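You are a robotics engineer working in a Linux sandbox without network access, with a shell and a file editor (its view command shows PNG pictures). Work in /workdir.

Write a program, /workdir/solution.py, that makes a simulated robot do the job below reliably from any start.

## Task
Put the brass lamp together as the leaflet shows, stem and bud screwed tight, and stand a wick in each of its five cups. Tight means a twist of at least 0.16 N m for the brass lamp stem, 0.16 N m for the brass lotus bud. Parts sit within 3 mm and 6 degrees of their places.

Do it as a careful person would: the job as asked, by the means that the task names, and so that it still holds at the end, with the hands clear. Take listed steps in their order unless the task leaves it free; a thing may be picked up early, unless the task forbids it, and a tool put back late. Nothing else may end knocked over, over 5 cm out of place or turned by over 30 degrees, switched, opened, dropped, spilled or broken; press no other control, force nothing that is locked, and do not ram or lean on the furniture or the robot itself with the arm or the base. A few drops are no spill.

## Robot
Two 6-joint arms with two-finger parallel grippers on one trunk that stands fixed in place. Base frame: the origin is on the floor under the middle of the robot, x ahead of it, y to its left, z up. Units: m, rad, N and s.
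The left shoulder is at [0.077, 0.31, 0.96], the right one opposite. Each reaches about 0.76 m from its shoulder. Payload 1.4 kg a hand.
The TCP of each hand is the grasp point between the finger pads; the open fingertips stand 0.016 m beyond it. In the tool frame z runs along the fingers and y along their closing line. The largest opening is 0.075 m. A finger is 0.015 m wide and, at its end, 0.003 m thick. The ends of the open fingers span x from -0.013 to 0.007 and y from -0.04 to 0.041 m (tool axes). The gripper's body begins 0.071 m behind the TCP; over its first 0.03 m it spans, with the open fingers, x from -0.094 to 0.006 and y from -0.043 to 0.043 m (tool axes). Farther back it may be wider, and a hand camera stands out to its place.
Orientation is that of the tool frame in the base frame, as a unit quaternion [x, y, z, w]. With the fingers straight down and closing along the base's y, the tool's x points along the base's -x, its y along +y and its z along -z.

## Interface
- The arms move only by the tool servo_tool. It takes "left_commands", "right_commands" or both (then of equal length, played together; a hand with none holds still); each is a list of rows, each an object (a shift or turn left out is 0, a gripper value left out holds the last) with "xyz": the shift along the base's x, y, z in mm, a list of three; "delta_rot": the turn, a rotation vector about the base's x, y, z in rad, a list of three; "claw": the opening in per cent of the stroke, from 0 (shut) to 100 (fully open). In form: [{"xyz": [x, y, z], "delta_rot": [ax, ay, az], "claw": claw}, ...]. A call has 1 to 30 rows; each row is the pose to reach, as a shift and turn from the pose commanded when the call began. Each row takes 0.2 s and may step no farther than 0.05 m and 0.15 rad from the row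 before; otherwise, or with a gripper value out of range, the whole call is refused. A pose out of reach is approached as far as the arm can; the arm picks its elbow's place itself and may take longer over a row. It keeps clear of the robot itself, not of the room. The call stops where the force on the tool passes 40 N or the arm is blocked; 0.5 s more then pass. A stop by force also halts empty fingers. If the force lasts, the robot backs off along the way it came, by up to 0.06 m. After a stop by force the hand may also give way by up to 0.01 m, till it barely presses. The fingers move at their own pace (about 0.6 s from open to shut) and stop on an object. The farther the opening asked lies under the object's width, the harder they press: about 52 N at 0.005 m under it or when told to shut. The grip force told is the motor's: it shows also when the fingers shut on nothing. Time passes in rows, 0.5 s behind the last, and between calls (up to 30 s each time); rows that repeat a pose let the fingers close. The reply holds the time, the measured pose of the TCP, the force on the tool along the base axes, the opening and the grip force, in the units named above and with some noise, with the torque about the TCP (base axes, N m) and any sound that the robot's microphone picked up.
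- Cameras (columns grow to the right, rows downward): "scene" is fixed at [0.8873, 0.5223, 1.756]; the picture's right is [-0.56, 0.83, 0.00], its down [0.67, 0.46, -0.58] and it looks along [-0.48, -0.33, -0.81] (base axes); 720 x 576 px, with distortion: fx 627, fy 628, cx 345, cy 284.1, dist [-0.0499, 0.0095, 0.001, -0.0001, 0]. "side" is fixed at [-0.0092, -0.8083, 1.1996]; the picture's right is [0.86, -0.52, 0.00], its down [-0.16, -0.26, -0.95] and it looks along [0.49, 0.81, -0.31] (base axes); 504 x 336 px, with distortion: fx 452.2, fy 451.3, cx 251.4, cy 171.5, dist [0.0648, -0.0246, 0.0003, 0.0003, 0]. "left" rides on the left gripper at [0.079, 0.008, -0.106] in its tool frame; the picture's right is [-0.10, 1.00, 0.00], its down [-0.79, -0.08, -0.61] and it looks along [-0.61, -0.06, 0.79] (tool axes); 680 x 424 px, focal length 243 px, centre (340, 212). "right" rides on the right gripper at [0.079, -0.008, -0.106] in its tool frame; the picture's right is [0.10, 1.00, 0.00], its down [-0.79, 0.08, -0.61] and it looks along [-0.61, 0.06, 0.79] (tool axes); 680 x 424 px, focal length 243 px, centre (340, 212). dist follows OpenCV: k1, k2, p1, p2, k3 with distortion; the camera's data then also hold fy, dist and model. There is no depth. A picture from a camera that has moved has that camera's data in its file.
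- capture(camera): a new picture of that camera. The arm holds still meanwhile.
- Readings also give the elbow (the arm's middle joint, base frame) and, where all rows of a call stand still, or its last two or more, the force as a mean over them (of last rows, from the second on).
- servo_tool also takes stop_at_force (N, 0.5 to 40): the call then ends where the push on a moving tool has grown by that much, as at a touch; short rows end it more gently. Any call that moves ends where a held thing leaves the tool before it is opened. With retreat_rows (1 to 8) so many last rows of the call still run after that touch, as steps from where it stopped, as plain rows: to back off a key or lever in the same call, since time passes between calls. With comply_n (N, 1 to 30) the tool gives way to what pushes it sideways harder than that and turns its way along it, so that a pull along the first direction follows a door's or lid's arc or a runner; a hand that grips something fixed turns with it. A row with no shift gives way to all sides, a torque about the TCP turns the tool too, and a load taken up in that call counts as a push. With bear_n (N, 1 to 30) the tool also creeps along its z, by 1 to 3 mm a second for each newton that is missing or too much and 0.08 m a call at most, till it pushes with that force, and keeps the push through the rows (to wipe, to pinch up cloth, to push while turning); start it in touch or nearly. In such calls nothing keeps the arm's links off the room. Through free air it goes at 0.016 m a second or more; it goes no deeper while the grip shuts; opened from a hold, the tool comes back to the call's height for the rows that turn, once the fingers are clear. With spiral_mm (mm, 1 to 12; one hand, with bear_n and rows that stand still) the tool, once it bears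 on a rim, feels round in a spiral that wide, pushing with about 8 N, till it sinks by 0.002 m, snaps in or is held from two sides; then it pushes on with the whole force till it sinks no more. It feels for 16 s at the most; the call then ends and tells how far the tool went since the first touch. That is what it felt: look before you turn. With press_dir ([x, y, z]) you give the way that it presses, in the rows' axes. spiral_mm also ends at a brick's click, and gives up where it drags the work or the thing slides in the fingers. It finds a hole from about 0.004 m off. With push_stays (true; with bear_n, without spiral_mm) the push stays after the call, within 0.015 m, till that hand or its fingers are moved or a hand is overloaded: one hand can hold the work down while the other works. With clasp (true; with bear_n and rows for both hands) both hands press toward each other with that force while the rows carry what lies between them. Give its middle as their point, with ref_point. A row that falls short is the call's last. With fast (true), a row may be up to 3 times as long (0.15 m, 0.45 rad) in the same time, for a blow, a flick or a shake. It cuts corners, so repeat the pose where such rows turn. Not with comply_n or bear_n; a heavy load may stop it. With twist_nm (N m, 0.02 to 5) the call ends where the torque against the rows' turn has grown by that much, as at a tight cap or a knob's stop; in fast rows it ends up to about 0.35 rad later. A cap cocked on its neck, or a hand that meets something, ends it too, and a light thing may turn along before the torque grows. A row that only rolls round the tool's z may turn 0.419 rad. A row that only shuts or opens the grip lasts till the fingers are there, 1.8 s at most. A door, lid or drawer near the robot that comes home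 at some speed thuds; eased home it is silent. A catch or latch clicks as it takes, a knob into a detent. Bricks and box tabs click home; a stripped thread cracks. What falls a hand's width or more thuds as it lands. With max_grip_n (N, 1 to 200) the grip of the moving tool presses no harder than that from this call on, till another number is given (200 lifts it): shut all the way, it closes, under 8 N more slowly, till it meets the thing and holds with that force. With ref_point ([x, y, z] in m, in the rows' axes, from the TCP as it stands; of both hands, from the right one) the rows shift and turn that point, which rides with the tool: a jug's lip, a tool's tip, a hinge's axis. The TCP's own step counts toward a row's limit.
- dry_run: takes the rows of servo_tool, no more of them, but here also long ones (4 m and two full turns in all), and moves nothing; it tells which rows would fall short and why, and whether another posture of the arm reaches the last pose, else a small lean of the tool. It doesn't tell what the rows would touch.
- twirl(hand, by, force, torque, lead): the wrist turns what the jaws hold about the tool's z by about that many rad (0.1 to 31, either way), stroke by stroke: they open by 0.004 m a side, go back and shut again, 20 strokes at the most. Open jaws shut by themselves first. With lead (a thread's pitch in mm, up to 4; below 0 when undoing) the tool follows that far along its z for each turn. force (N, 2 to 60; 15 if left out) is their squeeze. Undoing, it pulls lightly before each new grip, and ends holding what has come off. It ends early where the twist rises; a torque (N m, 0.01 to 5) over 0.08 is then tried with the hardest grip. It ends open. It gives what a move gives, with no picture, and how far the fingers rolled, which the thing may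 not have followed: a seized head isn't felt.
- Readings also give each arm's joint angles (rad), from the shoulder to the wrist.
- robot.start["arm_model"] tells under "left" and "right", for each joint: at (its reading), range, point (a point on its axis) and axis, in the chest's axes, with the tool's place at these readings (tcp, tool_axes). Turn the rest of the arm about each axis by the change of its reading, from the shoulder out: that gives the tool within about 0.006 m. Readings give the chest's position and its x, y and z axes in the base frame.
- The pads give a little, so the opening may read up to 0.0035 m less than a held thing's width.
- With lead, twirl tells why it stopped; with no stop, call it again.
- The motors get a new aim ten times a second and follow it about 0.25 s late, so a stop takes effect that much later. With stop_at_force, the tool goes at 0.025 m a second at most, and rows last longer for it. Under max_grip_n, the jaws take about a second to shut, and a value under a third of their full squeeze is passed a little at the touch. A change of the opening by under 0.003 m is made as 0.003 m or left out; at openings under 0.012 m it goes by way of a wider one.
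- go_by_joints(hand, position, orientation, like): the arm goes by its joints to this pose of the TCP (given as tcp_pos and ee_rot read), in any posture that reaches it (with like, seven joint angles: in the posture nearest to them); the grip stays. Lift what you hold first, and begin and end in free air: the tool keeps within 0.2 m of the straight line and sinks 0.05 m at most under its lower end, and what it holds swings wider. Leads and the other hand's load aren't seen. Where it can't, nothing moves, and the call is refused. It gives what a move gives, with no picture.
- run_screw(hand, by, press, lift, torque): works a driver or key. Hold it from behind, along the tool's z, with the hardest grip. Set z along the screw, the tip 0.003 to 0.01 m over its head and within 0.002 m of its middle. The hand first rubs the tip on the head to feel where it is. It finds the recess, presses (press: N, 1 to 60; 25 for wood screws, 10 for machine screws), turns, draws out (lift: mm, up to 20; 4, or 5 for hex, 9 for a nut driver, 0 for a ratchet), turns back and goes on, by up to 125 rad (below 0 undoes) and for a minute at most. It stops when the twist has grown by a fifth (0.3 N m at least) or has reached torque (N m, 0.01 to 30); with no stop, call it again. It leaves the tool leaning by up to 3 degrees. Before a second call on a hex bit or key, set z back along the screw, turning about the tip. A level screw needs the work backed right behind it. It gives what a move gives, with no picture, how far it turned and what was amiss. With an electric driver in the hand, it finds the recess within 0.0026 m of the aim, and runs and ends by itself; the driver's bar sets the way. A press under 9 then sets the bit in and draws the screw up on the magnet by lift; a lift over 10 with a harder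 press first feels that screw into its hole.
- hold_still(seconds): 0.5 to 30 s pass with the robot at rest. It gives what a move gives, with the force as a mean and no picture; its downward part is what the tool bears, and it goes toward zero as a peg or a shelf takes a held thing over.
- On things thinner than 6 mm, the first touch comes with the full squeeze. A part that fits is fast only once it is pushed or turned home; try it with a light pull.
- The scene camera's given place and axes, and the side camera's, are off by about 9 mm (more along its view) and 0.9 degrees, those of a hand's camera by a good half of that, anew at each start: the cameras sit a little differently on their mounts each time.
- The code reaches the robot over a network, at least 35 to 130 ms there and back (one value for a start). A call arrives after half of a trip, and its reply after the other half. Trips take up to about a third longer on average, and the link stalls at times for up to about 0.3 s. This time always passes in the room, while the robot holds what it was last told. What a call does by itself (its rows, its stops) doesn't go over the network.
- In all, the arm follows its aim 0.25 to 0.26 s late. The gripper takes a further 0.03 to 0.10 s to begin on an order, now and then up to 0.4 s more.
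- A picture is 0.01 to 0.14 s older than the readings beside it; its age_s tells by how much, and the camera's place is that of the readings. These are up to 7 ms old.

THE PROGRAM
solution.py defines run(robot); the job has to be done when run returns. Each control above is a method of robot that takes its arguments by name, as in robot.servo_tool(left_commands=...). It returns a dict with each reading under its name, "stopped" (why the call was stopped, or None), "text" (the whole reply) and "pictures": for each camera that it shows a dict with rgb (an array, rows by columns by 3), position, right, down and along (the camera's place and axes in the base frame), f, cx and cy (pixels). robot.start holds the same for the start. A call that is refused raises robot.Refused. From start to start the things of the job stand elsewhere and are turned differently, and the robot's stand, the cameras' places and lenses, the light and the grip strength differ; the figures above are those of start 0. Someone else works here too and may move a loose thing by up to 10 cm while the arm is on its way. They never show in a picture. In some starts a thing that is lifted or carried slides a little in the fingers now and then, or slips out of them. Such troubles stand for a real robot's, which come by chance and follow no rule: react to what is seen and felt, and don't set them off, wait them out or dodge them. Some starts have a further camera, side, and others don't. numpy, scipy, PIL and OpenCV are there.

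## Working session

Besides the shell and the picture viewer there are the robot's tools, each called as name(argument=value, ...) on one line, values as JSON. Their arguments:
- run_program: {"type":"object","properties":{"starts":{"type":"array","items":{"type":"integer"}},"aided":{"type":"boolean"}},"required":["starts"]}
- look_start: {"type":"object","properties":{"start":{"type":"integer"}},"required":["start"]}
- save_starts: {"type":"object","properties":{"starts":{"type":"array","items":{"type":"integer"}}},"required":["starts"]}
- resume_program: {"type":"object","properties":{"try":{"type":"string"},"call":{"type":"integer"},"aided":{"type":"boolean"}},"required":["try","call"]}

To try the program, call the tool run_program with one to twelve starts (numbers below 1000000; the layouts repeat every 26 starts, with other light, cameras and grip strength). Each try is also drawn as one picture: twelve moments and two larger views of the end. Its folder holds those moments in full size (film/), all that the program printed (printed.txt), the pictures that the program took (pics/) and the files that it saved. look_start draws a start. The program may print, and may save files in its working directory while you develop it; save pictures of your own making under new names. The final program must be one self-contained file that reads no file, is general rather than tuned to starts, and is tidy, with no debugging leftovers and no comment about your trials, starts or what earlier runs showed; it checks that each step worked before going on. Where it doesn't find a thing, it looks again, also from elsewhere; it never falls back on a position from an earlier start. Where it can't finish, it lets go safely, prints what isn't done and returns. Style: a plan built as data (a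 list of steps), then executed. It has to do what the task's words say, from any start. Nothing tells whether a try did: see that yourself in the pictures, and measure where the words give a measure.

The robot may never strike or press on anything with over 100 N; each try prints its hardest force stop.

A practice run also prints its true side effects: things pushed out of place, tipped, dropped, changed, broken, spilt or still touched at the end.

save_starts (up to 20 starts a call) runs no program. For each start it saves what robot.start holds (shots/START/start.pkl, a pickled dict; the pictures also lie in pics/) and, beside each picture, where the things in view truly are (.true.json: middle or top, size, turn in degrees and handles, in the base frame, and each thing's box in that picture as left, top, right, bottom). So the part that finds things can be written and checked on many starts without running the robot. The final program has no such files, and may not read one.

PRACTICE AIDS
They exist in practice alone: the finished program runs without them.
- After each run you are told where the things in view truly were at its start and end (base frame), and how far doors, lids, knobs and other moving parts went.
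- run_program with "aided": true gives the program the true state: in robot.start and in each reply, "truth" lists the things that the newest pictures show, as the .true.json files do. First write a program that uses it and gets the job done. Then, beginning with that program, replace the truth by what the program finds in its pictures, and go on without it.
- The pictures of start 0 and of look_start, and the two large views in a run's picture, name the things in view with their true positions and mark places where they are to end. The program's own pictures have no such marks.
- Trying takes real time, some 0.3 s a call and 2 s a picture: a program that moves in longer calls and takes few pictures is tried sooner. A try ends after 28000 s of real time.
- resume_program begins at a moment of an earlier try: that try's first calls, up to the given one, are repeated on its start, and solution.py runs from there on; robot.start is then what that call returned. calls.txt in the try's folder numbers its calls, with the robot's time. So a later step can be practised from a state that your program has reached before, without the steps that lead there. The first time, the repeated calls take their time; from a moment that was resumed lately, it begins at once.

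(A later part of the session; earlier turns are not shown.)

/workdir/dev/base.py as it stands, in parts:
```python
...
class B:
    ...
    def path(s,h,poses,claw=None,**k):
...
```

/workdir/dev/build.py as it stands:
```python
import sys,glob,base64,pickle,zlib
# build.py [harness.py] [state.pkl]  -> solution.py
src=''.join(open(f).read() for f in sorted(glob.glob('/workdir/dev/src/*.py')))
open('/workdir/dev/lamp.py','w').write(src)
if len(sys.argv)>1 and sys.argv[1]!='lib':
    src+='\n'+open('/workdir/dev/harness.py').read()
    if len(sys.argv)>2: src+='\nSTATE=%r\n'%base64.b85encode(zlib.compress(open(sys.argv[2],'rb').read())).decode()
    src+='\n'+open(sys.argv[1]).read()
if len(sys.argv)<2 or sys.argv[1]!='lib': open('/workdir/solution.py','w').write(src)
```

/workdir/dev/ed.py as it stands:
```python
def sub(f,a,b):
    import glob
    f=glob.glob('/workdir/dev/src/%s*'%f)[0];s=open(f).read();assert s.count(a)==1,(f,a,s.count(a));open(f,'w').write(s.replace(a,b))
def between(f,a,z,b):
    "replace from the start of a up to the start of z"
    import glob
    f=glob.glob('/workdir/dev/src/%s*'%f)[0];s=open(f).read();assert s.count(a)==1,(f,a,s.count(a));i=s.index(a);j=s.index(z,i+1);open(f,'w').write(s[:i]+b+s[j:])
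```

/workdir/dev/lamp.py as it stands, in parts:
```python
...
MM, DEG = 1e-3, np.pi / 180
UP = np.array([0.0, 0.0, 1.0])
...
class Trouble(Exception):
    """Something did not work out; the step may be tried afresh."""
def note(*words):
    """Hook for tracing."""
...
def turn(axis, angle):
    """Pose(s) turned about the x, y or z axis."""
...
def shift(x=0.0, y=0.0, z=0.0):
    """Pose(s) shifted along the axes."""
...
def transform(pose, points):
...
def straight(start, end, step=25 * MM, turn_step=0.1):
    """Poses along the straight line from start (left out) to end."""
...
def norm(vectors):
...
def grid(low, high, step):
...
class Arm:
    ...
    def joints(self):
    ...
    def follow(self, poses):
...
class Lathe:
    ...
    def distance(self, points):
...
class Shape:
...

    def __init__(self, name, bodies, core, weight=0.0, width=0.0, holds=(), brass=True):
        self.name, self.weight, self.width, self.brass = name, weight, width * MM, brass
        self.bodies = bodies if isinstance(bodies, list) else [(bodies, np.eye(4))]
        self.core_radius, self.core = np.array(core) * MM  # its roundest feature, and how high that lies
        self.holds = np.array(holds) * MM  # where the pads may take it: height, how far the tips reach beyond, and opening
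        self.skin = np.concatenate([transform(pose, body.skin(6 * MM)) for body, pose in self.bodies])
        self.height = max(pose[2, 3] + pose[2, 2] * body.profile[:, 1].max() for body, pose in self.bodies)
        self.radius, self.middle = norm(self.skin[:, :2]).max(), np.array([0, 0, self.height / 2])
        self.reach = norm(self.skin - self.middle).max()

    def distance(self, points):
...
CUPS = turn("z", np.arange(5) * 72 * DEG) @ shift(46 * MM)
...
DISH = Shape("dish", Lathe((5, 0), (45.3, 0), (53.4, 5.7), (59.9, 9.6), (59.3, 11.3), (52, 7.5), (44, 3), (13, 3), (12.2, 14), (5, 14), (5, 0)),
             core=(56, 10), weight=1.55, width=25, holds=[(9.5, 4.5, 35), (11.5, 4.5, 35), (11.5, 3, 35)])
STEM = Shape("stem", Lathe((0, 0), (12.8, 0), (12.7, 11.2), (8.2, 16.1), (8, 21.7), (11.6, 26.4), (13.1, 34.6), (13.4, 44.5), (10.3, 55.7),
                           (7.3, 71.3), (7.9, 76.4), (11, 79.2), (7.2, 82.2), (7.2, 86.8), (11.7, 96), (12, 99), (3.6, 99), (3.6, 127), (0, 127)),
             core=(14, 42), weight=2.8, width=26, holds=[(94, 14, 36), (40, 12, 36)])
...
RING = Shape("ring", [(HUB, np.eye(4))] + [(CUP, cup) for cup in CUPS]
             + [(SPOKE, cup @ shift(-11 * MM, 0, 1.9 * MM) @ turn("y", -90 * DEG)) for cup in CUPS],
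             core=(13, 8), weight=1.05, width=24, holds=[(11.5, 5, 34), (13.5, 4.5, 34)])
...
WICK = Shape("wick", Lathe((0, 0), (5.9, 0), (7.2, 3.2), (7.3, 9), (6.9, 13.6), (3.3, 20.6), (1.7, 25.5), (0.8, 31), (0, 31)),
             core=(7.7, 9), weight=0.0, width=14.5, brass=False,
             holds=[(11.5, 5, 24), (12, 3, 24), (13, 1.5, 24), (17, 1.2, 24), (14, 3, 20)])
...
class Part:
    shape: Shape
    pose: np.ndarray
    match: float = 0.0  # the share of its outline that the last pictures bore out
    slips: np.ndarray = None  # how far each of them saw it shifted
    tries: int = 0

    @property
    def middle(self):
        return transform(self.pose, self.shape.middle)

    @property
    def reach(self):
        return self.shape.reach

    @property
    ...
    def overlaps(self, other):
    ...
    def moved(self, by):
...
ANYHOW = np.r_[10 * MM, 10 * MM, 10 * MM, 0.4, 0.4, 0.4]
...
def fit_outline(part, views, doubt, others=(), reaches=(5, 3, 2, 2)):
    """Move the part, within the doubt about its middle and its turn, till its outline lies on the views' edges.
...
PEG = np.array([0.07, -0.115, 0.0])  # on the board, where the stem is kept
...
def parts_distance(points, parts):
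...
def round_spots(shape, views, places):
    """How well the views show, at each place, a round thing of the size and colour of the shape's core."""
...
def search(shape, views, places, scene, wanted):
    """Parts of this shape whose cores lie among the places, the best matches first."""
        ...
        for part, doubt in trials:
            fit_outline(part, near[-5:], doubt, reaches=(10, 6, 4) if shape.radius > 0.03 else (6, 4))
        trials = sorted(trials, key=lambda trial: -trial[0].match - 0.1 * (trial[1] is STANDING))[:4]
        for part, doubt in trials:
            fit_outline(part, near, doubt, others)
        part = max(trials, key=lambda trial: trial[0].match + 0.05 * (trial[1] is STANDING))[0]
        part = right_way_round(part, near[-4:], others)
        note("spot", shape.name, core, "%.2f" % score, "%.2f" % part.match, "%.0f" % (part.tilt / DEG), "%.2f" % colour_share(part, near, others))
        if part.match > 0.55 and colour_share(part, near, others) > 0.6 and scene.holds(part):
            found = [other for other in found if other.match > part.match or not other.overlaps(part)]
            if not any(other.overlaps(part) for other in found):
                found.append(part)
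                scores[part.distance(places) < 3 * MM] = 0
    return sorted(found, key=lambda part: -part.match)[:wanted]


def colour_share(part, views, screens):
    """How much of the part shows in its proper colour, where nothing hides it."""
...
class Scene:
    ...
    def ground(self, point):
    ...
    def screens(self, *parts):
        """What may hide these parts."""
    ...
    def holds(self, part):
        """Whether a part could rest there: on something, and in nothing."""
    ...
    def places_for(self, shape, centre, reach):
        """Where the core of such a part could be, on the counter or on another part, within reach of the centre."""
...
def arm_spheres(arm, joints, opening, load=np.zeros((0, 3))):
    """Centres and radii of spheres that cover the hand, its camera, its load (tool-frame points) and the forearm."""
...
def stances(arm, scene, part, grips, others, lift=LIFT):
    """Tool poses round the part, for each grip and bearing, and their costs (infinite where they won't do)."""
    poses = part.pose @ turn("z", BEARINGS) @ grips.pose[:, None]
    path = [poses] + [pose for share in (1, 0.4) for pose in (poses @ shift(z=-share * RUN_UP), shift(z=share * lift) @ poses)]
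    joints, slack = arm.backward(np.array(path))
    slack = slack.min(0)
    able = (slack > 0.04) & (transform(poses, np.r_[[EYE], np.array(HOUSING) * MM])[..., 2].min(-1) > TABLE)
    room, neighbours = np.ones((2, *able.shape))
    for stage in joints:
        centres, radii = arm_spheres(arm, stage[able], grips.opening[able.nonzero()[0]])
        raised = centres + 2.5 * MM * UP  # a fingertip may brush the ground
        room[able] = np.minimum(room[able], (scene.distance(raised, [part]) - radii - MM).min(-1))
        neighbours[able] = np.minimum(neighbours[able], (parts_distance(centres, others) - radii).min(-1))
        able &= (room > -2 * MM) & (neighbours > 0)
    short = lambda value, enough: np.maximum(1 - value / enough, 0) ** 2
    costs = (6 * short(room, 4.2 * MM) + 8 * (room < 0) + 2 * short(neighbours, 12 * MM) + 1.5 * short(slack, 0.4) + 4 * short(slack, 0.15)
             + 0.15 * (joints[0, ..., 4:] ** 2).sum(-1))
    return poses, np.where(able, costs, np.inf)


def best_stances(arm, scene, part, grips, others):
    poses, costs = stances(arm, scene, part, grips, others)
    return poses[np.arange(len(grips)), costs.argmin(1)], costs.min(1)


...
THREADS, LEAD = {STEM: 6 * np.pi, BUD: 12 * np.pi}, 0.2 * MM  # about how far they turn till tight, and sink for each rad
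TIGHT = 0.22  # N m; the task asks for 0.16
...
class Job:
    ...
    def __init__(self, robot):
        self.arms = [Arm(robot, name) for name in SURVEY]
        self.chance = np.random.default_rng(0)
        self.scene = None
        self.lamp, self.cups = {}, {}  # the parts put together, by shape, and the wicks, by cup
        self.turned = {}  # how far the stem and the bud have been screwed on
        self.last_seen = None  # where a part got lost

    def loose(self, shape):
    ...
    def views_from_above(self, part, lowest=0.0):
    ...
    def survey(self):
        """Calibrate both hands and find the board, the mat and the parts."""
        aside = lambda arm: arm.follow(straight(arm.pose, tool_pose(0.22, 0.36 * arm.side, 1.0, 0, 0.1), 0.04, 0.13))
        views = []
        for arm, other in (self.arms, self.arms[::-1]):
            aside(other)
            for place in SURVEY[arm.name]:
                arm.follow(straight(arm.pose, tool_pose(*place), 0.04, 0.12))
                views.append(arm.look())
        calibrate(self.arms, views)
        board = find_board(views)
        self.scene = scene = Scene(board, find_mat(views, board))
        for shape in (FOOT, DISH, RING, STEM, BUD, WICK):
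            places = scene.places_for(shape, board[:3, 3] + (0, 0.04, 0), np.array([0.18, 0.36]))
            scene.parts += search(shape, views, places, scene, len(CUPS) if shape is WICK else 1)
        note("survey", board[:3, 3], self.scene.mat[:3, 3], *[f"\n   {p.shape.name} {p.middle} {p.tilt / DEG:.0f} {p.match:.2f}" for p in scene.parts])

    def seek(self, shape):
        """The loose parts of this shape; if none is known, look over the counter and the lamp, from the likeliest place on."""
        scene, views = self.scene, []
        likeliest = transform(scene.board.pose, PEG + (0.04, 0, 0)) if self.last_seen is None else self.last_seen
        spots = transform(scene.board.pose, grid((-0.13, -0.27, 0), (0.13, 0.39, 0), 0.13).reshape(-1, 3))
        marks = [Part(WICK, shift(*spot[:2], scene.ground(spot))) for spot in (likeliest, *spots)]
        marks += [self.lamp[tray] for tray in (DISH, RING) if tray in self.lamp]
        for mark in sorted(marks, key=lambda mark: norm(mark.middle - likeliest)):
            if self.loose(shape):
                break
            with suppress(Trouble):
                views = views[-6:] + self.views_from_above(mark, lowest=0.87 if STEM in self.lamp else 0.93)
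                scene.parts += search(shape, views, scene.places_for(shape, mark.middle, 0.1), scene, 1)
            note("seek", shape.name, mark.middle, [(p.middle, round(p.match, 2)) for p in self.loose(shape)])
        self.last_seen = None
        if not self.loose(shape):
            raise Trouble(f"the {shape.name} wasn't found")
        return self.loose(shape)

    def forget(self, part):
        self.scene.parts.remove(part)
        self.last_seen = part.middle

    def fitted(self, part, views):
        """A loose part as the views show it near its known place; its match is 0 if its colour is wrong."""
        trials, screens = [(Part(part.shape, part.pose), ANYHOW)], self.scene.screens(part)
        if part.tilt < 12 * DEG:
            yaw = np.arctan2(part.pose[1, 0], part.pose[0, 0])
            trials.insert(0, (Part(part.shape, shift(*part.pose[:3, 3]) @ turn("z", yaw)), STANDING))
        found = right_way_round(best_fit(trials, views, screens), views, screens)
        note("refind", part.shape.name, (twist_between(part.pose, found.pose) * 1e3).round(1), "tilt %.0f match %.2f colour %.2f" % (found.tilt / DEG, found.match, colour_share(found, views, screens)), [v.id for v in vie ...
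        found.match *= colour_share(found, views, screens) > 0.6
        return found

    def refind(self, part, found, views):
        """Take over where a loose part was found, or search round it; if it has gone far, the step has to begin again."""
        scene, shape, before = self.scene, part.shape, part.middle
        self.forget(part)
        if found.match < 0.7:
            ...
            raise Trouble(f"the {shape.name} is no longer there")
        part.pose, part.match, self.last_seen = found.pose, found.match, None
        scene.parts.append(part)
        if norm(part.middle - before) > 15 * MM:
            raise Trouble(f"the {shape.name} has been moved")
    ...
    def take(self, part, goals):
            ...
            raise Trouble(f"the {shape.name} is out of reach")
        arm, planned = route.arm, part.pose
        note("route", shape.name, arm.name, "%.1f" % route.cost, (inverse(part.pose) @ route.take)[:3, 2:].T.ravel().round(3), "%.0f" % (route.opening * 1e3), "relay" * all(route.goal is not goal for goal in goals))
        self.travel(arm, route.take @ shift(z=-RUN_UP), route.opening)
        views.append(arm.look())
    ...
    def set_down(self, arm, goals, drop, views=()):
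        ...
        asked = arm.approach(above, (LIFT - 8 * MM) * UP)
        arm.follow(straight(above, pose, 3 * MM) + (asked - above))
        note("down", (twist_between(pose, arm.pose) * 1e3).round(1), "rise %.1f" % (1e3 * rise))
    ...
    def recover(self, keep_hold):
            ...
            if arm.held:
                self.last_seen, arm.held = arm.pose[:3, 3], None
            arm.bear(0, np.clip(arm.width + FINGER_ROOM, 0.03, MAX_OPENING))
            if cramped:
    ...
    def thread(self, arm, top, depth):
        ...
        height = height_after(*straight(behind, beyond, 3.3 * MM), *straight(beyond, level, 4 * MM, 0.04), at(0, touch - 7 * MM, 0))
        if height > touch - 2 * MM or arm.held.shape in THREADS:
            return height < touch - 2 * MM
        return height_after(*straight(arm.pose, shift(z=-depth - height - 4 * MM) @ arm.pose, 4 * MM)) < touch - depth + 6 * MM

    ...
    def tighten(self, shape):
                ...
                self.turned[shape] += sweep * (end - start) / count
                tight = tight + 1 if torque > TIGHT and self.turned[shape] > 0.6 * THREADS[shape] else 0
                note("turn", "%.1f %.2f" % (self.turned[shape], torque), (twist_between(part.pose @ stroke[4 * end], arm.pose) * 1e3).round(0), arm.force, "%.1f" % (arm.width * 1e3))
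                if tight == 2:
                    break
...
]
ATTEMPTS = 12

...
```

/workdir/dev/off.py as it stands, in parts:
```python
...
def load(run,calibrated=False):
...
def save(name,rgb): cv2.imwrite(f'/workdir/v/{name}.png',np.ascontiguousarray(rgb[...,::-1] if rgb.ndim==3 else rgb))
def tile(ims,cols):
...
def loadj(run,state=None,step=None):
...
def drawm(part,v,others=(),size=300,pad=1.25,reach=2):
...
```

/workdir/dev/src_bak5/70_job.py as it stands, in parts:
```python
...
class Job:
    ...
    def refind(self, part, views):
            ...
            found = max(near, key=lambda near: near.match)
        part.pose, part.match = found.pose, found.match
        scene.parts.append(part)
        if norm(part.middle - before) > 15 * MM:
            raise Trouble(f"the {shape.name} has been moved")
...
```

View /workdir/v/a.png

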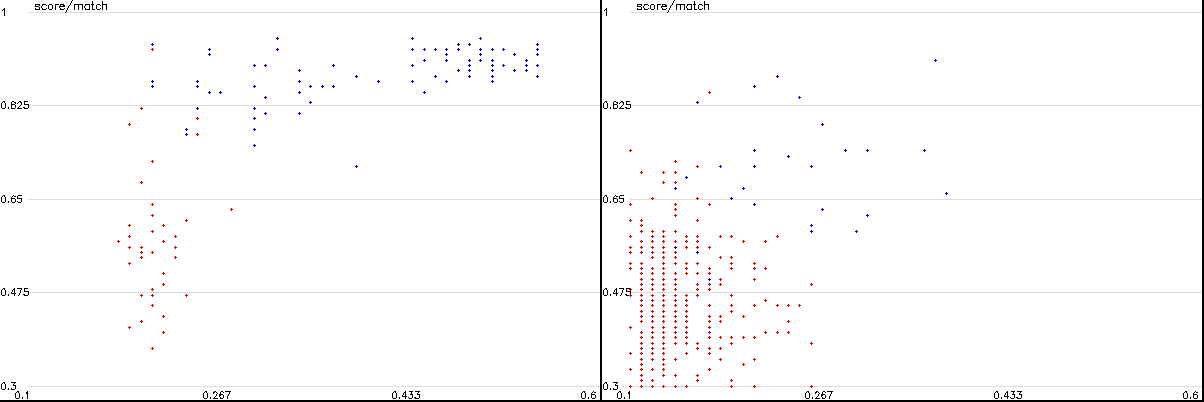

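```bash
cd /workdir/dev && export OMP_NUM_THREADS=1 && for p in bud stem ring dish foot; do python - $p <<'E'
import sys,glob,re,numpy as np
name=sys.argv[1];A=[]
for f in glob.glob('/workdir/runs/02[34]*/out.txt'):
    for l in open(f):
        if 'spot '+name in l:
            r=[float(x) for x in l[l.rindex(']')+1:].split()]
            if r[1]>.55 and r[3]>.6: A.append((round(r[0]+r[1],2),r[0],r[1]))
print(name,sorted(A)[:9])
E
done
python - <<'E'
from ed import *
sub('70','''        if height > touch - 2 * MM or arm.held.shape in THREADS:
            return height < touch - 2 * MM
''','''        caught = height < touch - 0.7 * MM
        if not caught or arm.held.shape in THREADS:
            return caught
''')
sub('70','tight = tight + 1 if torque > TIGHT and self.turned[shape] > 0.6 * THREADS[shape] else 0','tight = tight + torque // TIGHT if torque > TIGHT and self.turned[shape] > 0.6 * THREADS[shape] else 0')
sub('70','if tight == 2:','if tight >= 2:')
sub('70','arm.follow(straight(above, pose, 3 * MM) + (asked - above))','arm.follow(straight(above, shift(z=-2 * MM) @ pose, 3.5 * MM) + (asked - above))')
sub('70',"self.last_seen = None  # where a part got lost","self.lost = []  # parts that went missing, where they were last seen")
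between('70','    def seek(self, shape):','    def fitted(','''    def seek(self, shape):
        """The loose parts of this shape.  A missing one is looked for where it got lost, and all over if no other is known."""
        scene, views, known = self.scene, [], len(self.loose(shape))
        on_ground = lambda spot: Part(WICK, shift(*spot[:2], scene.ground(spot)))
        likely = [part.middle for part in self.lost[::-1] if part.shape is shape] or [transform(scene.board.pose, PEG + (0.04, 0, 0))]
        marks = [on_ground(spot) for spot in transform(scene.board.pose, grid((-0.13, -0.27, 0), (0.13, 0.39, 0), 0.13).reshape(-1, 3))]
        marks += [on_ground(spot) for spot in likely] + [self.lamp[tray] for tray in (DISH, RING) if tray in self.lamp]
        marks.sort(key=lambda mark: min(norm((mark.middle - spot) * (1, 1, 0.3)) + 0.02 * age for age, spot in enumerate(likely)))
        for mark in marks[:3 if known else None]:
            if len(self.loose(shape)) > known or sum(part.shape is shape for part in scene.parts) >= shape.count:
                break
            with suppress(Trouble):
                views = views[-6:] + self.views_from_above(mark, lowest=0.87 if STEM in self.lamp else 0.93)
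                scene.parts += search(shape, views, scene.places_for(shape, mark.middle, 0.1), scene, 1)
            note("seek", shape.name, mark.middle, [(p.middle, round(p.match, 2)) for p in self.loose(shape)])
        if not self.loose(shape):
            raise Trouble(f"the {shape.name} wasn't found")
        return self.loose(shape)

    def forget(self, part):
        self.scene.parts.remove(part)
        self.lost.append(part)

''')
sub('70','''        part.pose, part.match, self.last_seen = found.pose, found.match, None
        scene.parts.append(part)
''','''        part.pose, part.match = found.pose, found.match
        scene.parts.append(self.lost.pop())
''')
sub('70','''                self.last_seen, arm.held = arm.pose[:3, 3], None
''','''                self.lost.append(arm.held.moved(arm.pose))
                arm.held = None
''')
sub('70','len(CUPS) if shape is WICK else 1)','shape.count)')
sub('70','''        arm, planned = route.arm, part.pose
''','''        arm, planned = route.arm, part.pose
        part.shunned += (route.take,)
''')
sub('70','ATTEMPTS = 12','ATTEMPTS = 16')
sub('40','''weight=0.0, width=0.0, holds=(), brass=True):
        self.name, self.weight, self.width, self.brass = name, weight, width * MM, brass''','''weight=0.0, width=0.0, holds=(), brass=True, count=1):
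        self.name, self.weight, self.width, self.brass, self.count = name, weight, width * MM, brass, count''')
sub('40','weight=0.0, width=14.5, brass=False,','width=14.5, brass=False, count=len(CUPS),')
sub('40','''    tries: int = 0
''','''    tries: int = 0
    shunned: tuple = ()  # tool poses in which taking it has failed
''')
sub('50','if part.match > 0.55 and colour_share','if part.match > max(0.55, 0 if shape.brass else 0.85 - score) and colour_share')
between('60','    room, neighbours = np.ones((2, *able.shape))','def best_stances','''    wicks, rooms = [other for other in others if other.shape is WICK], np.ones((3, *able.shape))
    for stage in joints:
        centres, radii = arm_spheres(arm, stage[able], grips.opening[able.nonzero()[0]])
        shut = arm_spheres(arm, stage[able], 0)[0]
        gaps = [scene.distance(centres + 2.5 * MM * UP, [part]) - MM,  # a fingertip may brush the ground
                parts_distance(centres, others), np.minimum(parts_distance(centres, wicks), parts_distance(shut, wicks))]
        rooms[:, able] = np.minimum(rooms[:, able], (gaps - radii).min(-1))
        able &= (rooms[0] > -2 * MM) & (rooms[1:] > 0).all(0)
    short = lambda value, enough: np.maximum(1 - value / enough, 0) ** 2
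    costs = (6 * short(rooms[0], 4.2 * MM) + 8 * (rooms[0] < 0) + 2 * short(rooms[1], 12 * MM) + 12 * short(rooms[2], 9 * MM)
             + 1.5 * short(slack, 0.4) + 4 * short(slack, 0.15) + 0.15 * (joints[0, ..., 4:] ** 2).sum(-1))
    for pose in part.shunned:
        costs += 8 * np.exp(-2 * ((poses - pose) ** 2).sum((-2, -1)))
    return poses, np.where(able, costs, np.inf)


''')
E
python build.py lib; grep -n "last_seen" src/*; grep -E "TROUBLE|STEP|seek" ../runs/023_start5/out.txt | cut -c1-170 | head -40
```

```text
bud [(0.78, 0.15, 0.63), (0.79, 0.23, 0.56), (0.8, 0.16, 0.64), (0.84, 0.15, 0.69), (0.9, 0.16, 0.74), (0.9, 0.33, 0.57), (0.91, 0.12, 0.79), (0.91, 0.25, 0.66), (0.91, 0.33, 0.58)]
stem [(0.69, 0.13, 0.56), (0.71, 0.14, 0.57), (0.73, 0.15, 0.58), (0.73, 0.17, 0.56), (0.76, 0.18, 0.58), (0.79, 0.19, 0.6), (1.0, 0.12, 0.88), (1.02, 0.12, 0.9), (1.1, 0.21, 0.89)]
ring [(1.38, 0.66, 0.72), (1.72, 0.78, 0.94), (1.84, 0.97, 0.87), (1.91, 0.98, 0.93), (1.93, 1.07, 0.86), (1.94, 1.07, 0.87), (1.95, 1.03, 0.92), (1.98, 1.07, 0.91), (1.99, 1.05, 0.94)]
dish [(1.14, 0.24, 0.9), (1.15, 0.26, 0.89), (1.16, 0.23, 0.93), (1.16, 0.23, 0.93), (1.19, 0.29, 0.9), (1.21, 0.28, 0.93), (1.22, 0.28, 0.94), (1.23, 0.27, 0.96), (1.25, 0.28, 0.97)]
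foot [(1.08, 0.3, 0.78), (1.11, 0.29, 0.82), (1.14, 0.32, 0.82), (1.15, 0.32, 0.83), (1.2, 0.26, 0.94), (1.2, 0.3, 0.9), (1.21, 0.27, 0.94), (1.21, 0.28, 0.93), (1.21, 0.28, 0.93)]
[0] STEP look the counter over t=0
[36] STEP find the foot t=None
[36] STEP put the dish on the foot t=None
[64] STEP stand the stem on the foot t=None
[93] TROUBLE stand the stem on the foot the stem doesn't sit right
[101] TROUBLE stand the stem on the foot the stem is no longer there
[105] seek stem [0.3919 0.3078 0.8767] []
[110] seek stem [0.4291 0.2757 0.764 ] []
[114] seek stem [0.2993 0.2825 0.764 ] []
[118] seek stem [0.4359 0.4055 0.764 ] []
[122] seek stem [0.3061 0.4123 0.764 ] []
[126] seek stem [0.4223 0.1458 0.764 ] []
[130] seek stem [0.5589 0.2689 0.764 ] []
[134] seek stem [0.2925 0.1526 0.764 ] []
[138] seek stem [0.5657 0.3987 0.764 ] []
[142] seek stem [0.5521 0.139  0.764 ] []
[146] seek stem [0.4155 0.016  0.764 ] []
[150] seek stem [0.2857 0.0228 0.764 ] []
[154] seek stem [0.5453 0.0092 0.764 ] []
[160] seek stem [ 0.4087 -0.1138  0.764 ] []
[164] seek stem [ 0.2789 -0.107   0.764 ] []
[168] seek stem [ 0.5385 -0.1206  0.764 ] []
[172] seek stem [ 0.4019 -0.2436  0.764 ] []
[176] seek stem [ 0.272  -0.2368  0.764 ] []
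[180] seek stem [ 0.5317 -0.2504  0.764 ] []
[180] TROUBLE stand the stem on the foot the stem wasn't found
[188] seek stem [ 0.5198 -0.0946  0.764 ] []
[192] seek stem [ 0.5385 -0.1206  0.764 ] []
[196] seek stem [0.5453 0.0092 0.764 ] []
[200] seek stem [ 0.4087 -0.1138  0.764 ] []
[204] seek stem [0.4155 0.016  0.764 ] []
[208] seek stem [ 0.5317 -0.2504  0.764 ] []
[212] seek stem [ 0.4019 -0.2436  0.764 ] []
[218] seek stem [0.5521 0.139  0.764 ] []
[223] seek stem [ 0.2789 -0.107   0.764 ] []
[230] seek stem [0.4223 0.1458 0.764 ] []
[234] seek stem [0.2857 0.0228 0.764 ] []
[240] seek stem [ 0.272  -0.2368  0.764 ] []
[246] seek stem [0.2925 0.1526 0.764 ] []
[250] seek stem [0.5589 0.2689 0.764 ] []
```

```bash
cd /workdir/dev && export OMP_NUM_THREADS=1 && sed -n '/^\[9[0-9]\]/,/^\[110\] seek/p' ../runs/023_start5/out.txt | grep -v move | cut -c1-150 | head -50; cat > /tmp/a.py <<'E'
import sys;sys.path.insert(0,'/workdir/dev')
from off import *
L,job,V=loadj('023_start5',step=3)
W=[v for v in V if 90<v.call<120];print([(v.id,v.call) for v in W]);print([t for t in W[3].truth if 'stem' in t['name'] or 'dish' in t['name']])
save('a',tile([cv2.resize(v.rgb,None,fx=.7,fy=.7) for v in W[:9]],3))
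E
python /tmp/a.py
```

```text
[93] lamp [-2.1  0.   3.5  3.  -4.1 -1.7] match 0.60 [31, 32, 33, 34]
[93] seat stem [-0.5 -0.9  0.6] tilt 0.5 match 0.25 colour 0.34 [31, 32, 33, 34]
[93] TROUBLE stand the stem on the foot the stem doesn't sit right
[101] refind stem [  1.9   3.8 -60.4  -7.4   0.7  -1.6] tilt 0 match 0.28 colour 0.23 [35, 36]
[101] spot stem [0.4744 0.3528 0.7615] 0.15 0.43 0 0.26
[101] spot stem [0.4644 0.3478 0.7665] 0.14 0.40 1 0.31
[101] spot stem [0.4344 0.2753 0.789 ] 0.12 0.37 1 0.32
[101] spot stem [0.4569 0.2803 0.7765] 0.12 0.44 41 0.40
[101] spot stem [0.4744 0.2853 0.7665] 0.12 0.72 107 0.41
[101] spot stem [0.4469 0.2778 0.784 ] 0.11 0.48 39 0.37
[101] TROUBLE stand the stem on the foot the stem is no longer there
[105] seek stem [0.3919 0.3078 0.8767] []
[110] spot stem [0.3847 0.2609 0.834 ] 0.14 0.39 84 0.88
[110] spot stem [0.3866 0.2682 0.784 ] 0.14 0.40 38 0.98
[110] spot stem [0.3872 0.2734 0.824 ] 0.14 0.29 70 0.88
[110] spot stem [0.3879 0.2867 0.814 ] 0.14 0.36 84 0.75
[110] spot stem [0.3822 0.2509 0.8415] 0.14 0.57 84 0.81
[110] spot stem [0.4079 0.2567 0.834 ] 0.12 0.29 40 0.66
[110] spot stem [0.4147 0.2534 0.849 ] 0.11 0.27 89 0.58
[110] seek stem [0.4291 0.2757 0.764 ] []
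[(33, 91), (34, 93), (35, 99), (36, 101), (37, 107), (38, 110), (39, 112), (40, 114), (41, 116), (42, 118)]
[{'name': 'brass drip dish', 'centre': [0.385, 0.302, 0.801], 'size': [0.12, 0.12, 0.014], 'yaw': 138.0, 'tilt': 9, 'foot_top_z': [0.785, 0.818]}, {'name': 'brass lamp stem', 'centre': [0.331, 0.285, 0.808], 'size': [0.027, 0.027, 0.127], 'yaw': -110.0, 'tilt': 88, 'foot_top_z': [0.787, 0.829]}]
```

View /workdir/v/a.png

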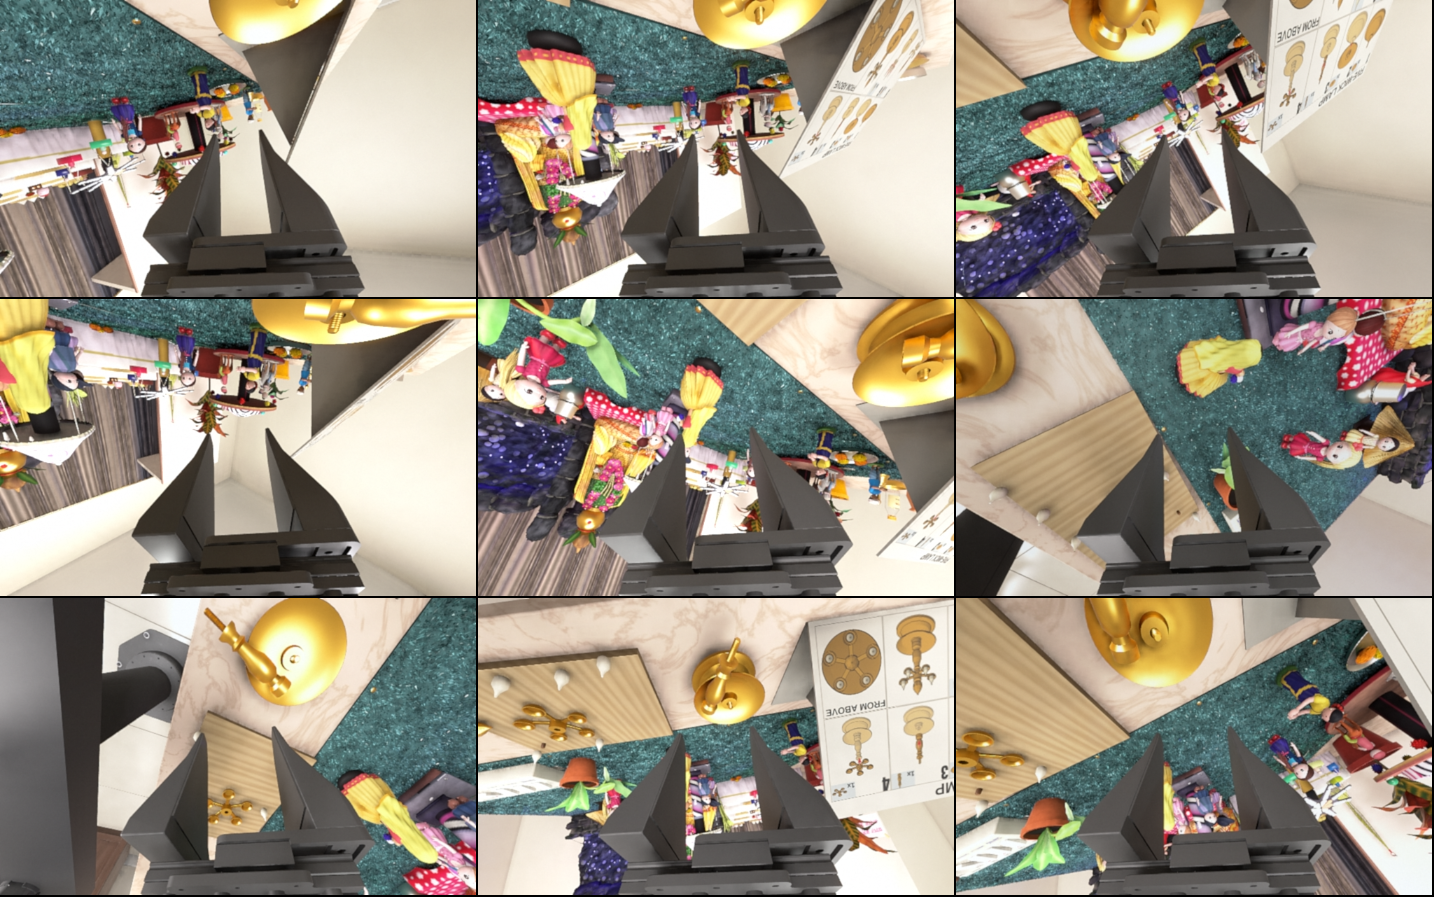

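```bash
cd /workdir/dev && export OMP_NUM_THREADS=1 && cat > /tmp/a.py <<'E'
import sys;sys.path.insert(0,'/workdir/dev')
from off import *
L,job,V=loadj('023_start5',step=3)
lamp.note=lambda *w:print(*w)
sc=job.scene;st=job.loose(STEM)[0];sc.parts.remove(st)
for ids in([39,40],[37,38,39,40],[37,38,39,40,41,42,43,44]):
    W=[V[i] for i in ids];t=time.time()
    f=search(STEM,W,sc.places_for(STEM,np.array([.33,.28,0]),.1),sc,1);print(ids,[(p.middle,p.tilt/DEG,p.match) for p in f],time.time()-t)
best=[]
for h in range(0,360,10):
    p=Part(STEM,shift(.331,.285,.808)@turn('z',h*DEG)@turn('y',90*DEG)@shift(*-STEM.middle));fit_outline(p,[V[39],V[40]],ANYHOW,sc.screens(),(11,8,6,4,3,2,2));best.append((p.match,h,p))
best.sort(key=lambda b:-b[0]);print([(round(b[0],2),b[1]) for b in best[:6]]);p=best[0][2];print(p.middle,p.pose[:3,2],transform(p.pose,STEM.core*UP),sc.holds(p),[p.overlaps(o) for o in sc.parts],colour_share(p,W,sc.screens()))
c=transform(p.pose,STEM.core*UP);pl=sc.places_for(STEM,np.array([.33,.28,0]),.1);print(norm(pl-c).min(),round_spots(STEM,[V[39],V[40]],pl[norm(pl-c)<.008]).max())
save('a',tile([drawm(p,V[i],sc.screens(),size=400) for i in (39,40,41)],3))
E
python /tmp/a.py
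```

```text
spot stem [0.393 0.265 0.806] 0.15 0.31 1 0.59
spot stem [0.388 0.267 0.819] 0.14 0.29 1 0.66
spot stem [0.373 0.263 0.774] 0.14 0.39 0 0.74
spot stem [0.401 0.327 0.861] 0.14 0.40 37 0.62
spot stem [0.363 0.304 0.821] 0.14 0.26 0 0.43
spot stem [0.373 0.307 0.814] 0.14 0.33 93 0.46
spot stem [0.353 0.279 0.817] 0.13 0.42 1 0.81
[39, 40] [] 2.2097392082214355
spot stem [0.386 0.269 0.824] 0.15 0.28 0 0.70
spot stem [0.363 0.304 0.821] 0.14 0.28 92 0.44
spot stem [0.39  0.265 0.809] 0.14 0.27 1 0.71
spot stem [0.353 0.279 0.817] 0.13 0.42 1 0.81
spot stem [0.415 0.368 0.764] 0.12 0.26 102 0.72
spot stem [0.388 0.27  0.784] 0.12 0.34 0 0.71
spot stem [0.363 0.27  0.784] 0.12 0.46 0 0.82
[37, 38, 39, 40] [] 3.068589925765991
spot stem [0.393 0.265 0.806] 0.18 0.26 1 0.65
spot stem [0.357 0.307 0.826] 0.17 0.23 0 0.74
spot stem [0.361 0.309 0.814] 0.15 0.28 90 0.76
spot stem [0.354 0.277 0.814] 0.14 0.36 92 0.82
spot stem [0.405 0.26  0.786] 0.14 0.22 1 0.55
spot stem [0.405 0.353 0.806] 0.12 0.33 93 0.53
spot stem [0.351 0.304 0.836] 0.12 0.26 39 0.60
[37, 38, 39, 40, 41, 42, 43, 44] [] 6.350251913070679
[(np.float64(0.45), 150), (np.float64(0.44), 160), (np.float64(0.33), 170), (np.float64(0.32), 320), (np.float64(0.31), 310), (np.float64(0.3), 140)]
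[0.334 0.287 0.806] [-0.907  0.42   0.018] [0.353 0.278 0.806] False [np.False_, np.False_, np.False_, np.False_, np.False_, np.False_, np.False_, np.True_] 0.8960126290375766
0.001856482296218801 0.13384681940078735
```

View /workdir/v/a.png

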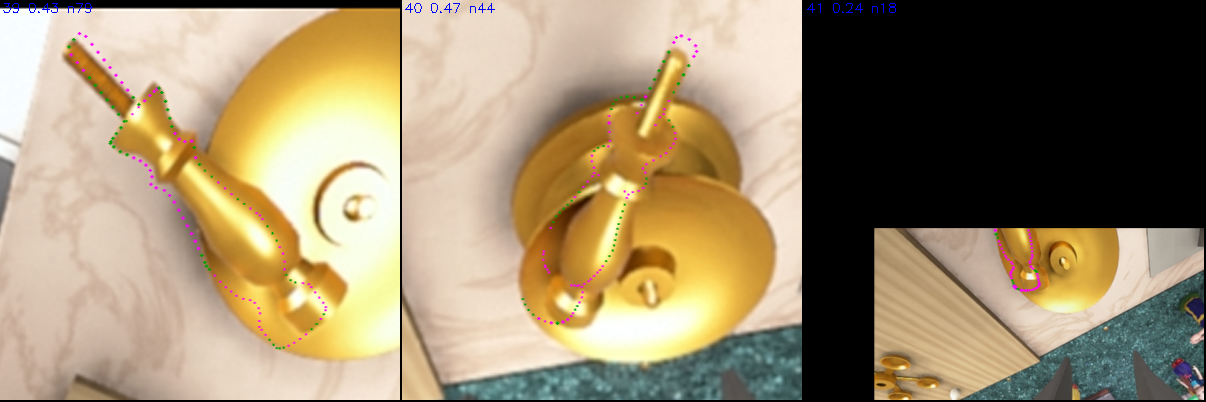

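```bash
cd /workdir/dev && export OMP_NUM_THREADS=1 && cat > slips.py <<'E'
from off import *
for run in sorted(r for b in sys.argv[1:] for r in glob.glob('/workdir/runs/%s*'%b)):
    if not os.path.exists(run+'/log.pkl'): continue
    L=pickle.load(open(run+'/log.pkl','rb'));C=L['calls'];g=None
    for l in open(run+'/out.txt'):
        w=l.split()
        if len(w)>2 and w[1]=='gripped': g=(int(w[0][1:-1]),w[2])
        if len(w)>2 and w[1]=='TROUBLE' and ('left the tool' in l or 'slipped' in l) and 'tight' not in l:
            n=int(w[0][1:-1]);k,r=C[n-1][1:];h='left' if 'left_commands' in k else 'right';tcp=np.array(r[h+'_tcp_pos'])
            T=[t for m in range(n,min(n+9,len(C))) for t in (C[m][2].get('truth') or []) if t['name'].endswith(g[1])][-5 if g[1]=='wick' else -1:]
            t=min(T,key=lambda t:norm(np.array(t['centre'])-tcp)) if T else None
            print(run[-11:],g[1],'calls',n-g[0],'dt %.0f'%(r['time']-C[g[0]-1][2]['time']),'t %.0f'%r['time'],'moved',tcp-C[g[0]-1][2][h+'_tcp_pos'],'z %.2f'%tcp[2],t and (np.array(t['centre'])-tcp,t['tilt']))
E
python slips.py 019 023 024
```

```text
/019_start1 stem calls 2 dt 3 t 175 moved [ 0.01  -0.008  0.065] z 0.93 (array([-0.008,  0.014, -0.103]), 0)
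/019_start7 stem calls 2 dt 2 t 198 moved [0.015 0.004 0.065] z 0.91 (array([-0.016, -0.004, -0.087]), 0)
/024_start3 stem calls 2 dt 3 t 195 moved [0.011 0.    0.056] z 0.91 (array([-0.011, -0.002, -0.082]), 0)
/024_start3 wick calls 4 dt 11 t 961 moved [0.112 0.135 0.192] z 0.96 (array([-0.004, -0.035, -0.206]), 94)
/024_start4 wick calls 12 dt 27 t 1268 moved [0.053 0.243 0.155] z 0.95 (array([-0.003, -0.013, -0.026]), 55)
```

```bash
cd /workdir; ls; ls dev dev/src; wc -l dev/src/*.py
```

```text
dev
layouts.txt
pics
runs
shots
solution.py
start0
v
dev:
ap.py
axial.py
ba.py
ba0.py
ba1.py
ba2.py
ba3.py
ba_004_start15.pkl
ba_004_start4.pkl
base.py
basin.py
basin2.py
build.py
cal0.py
cal1.py
cal2.py
cal3.py
cal3_007_start14.pkl
cal3_007_start17.pkl
cal3_007_start25.pkl
cal3_007_start5.pkl
cal3_007_start8.pkl
cal3_019_start0.pkl
cal3_019_start1.pkl
cal3_019_start12.pkl
cal3_019_start2.pkl
cal3_019_start20.pkl
cal3_019_start3.pkl
cal3_019_start4.pkl
cal3_019_start6.pkl
cal3_019_start7.pkl
cal3_019_start9.pkl
cal_006_start12.pkl
cal_006_start4.pkl
cal_006_start6.pkl
cal_007_start0.pkl
cal_007_start1.pkl
cal_007_start12.pkl
cal_007_start14.pkl
cal_007_start17.pkl
cal_007_start2.pkl
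cal_007_start25.pkl
cal_007_start3.pkl
cal_007_start5.pkl
cal_007_start7.pkl
cal_007_start8.pkl
cal_007_start9.pkl
det.py
det14.pkl
det3_007_start14.pkl
det3_007_start17.pkl
det3_007_start25.pkl
det3_007_start5.pkl
det3_007_start8.pkl
det3_019_start0.pkl
det3_019_start1.pkl
det3_019_start12.pkl
det3_019_start2.pkl
det3_019_start20.pkl
det3_019_start3.pkl
det3_019_start4.pkl
det3_019_start6.pkl
det3_019_start7.pkl
det3_019_start9.pkl
det_006_start4.pkl
det_006_start6.pkl
det_007_start0.pkl
det_007_start1.pkl
det_007_start12.pkl
det_007_start14.pkl
det_007_start17.pkl
det_007_start2.pkl
det_007_start25.pkl
det_007_start3.pkl
det_007_start5.pkl
det_007_start7.pkl
det_007_start8.pkl
det_007_start9.pkl
dry.py
ed.py
ev.py
fake.py
fing.py
fing2.py
fing_data.pkl
fing_fit.pkl
fit.py
fit2.py
fric.py
fric2.pkl
fric2.py
fric3.pkl
fric3.py
fric4.py
fric5.py
fric6.py
fric7.py
glob2.py
glob3.py
glob4.py
glob5.py
glob_fit.py
harness.py
held.py
kfit.py
kin.py
lamp.py
lamp_old.py
mk8.py
mont.py
obs_004_start15.pkl
obs_004_start4.pkl
off.py
pba_004_start15.pkl
pba_004_start4.pkl
pl.py
prof.py
prof_bud.pkl
prof_dish.pkl
prof_foot.pkl
prof_ring.pkl
prof_stem.pkl
prof_wick.pkl
s8.pkl
slips.py
sp.py
src
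src_bak1
src_bak2
src_bak3
src_bak4
src_bak5
src_bak6
t1.py
t10.py
t11.py
t12.py
t2.py
t3.py
t4.py
t5.py
t6.py
t7.py
t8.py
t9.py
thr.py
thr2.py
thr3.py
tq.py
vs_truth.py
wk.py
x_c2.py
x_close.py
x_f1.py
x_f2.py
x_job.py
x_m1.py
x_m2.py
x_m3.py
x_m4.py
x_peck.py
x_peck2.py
x_peck3.py
x_probe.py
x_survey.py
xlib.py

dev/src:
00_head.py
10_arm.py
20_view.py
30_calibration.py
40_shapes.py
50_scene.py
60_planning.py
65_paths.py
70_job.py
   101 dev/src/00_head.py
   223 dev/src/10_arm.py
   148 dev/src/20_view.py
   162 dev/src/30_calibration.py
   211 dev/src/40_shapes.py
   236 dev/src/50_scene.py
   180 dev/src/60_planning.py
    81 dev/src/65_paths.py
   538 dev/src/70_job.py
  1880 total
```

```bash
cd /workdir/dev; export OMP_NUM_THREADS=1 OPENBLAS_NUM_THREADS=1; python build.py lib; (timeout 500 python fake.py 3 4 22 > /tmp/f1.txt 2>&1 &) ; timeout 500 python fake.py 2 18 9 > /tmp/f2.txt 2>&1; sleep 20; cat /tmp/f1.txt /tmp/f2.txt
```

```text
 3 ok sim 965 pics 167 cpu 105 relays 0
 4 ok sim 1011 pics 157 cpu 99 relays 1
22 ok sim 1224 pics 223 cpu 45 relays 2
 2 ok sim 945 pics 149 cpu 91 relays 0
18 ok sim 1054 pics 181 cpu 72 relays 0
 9 ok sim 1018 pics 175 cpu 72 relays 1
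```

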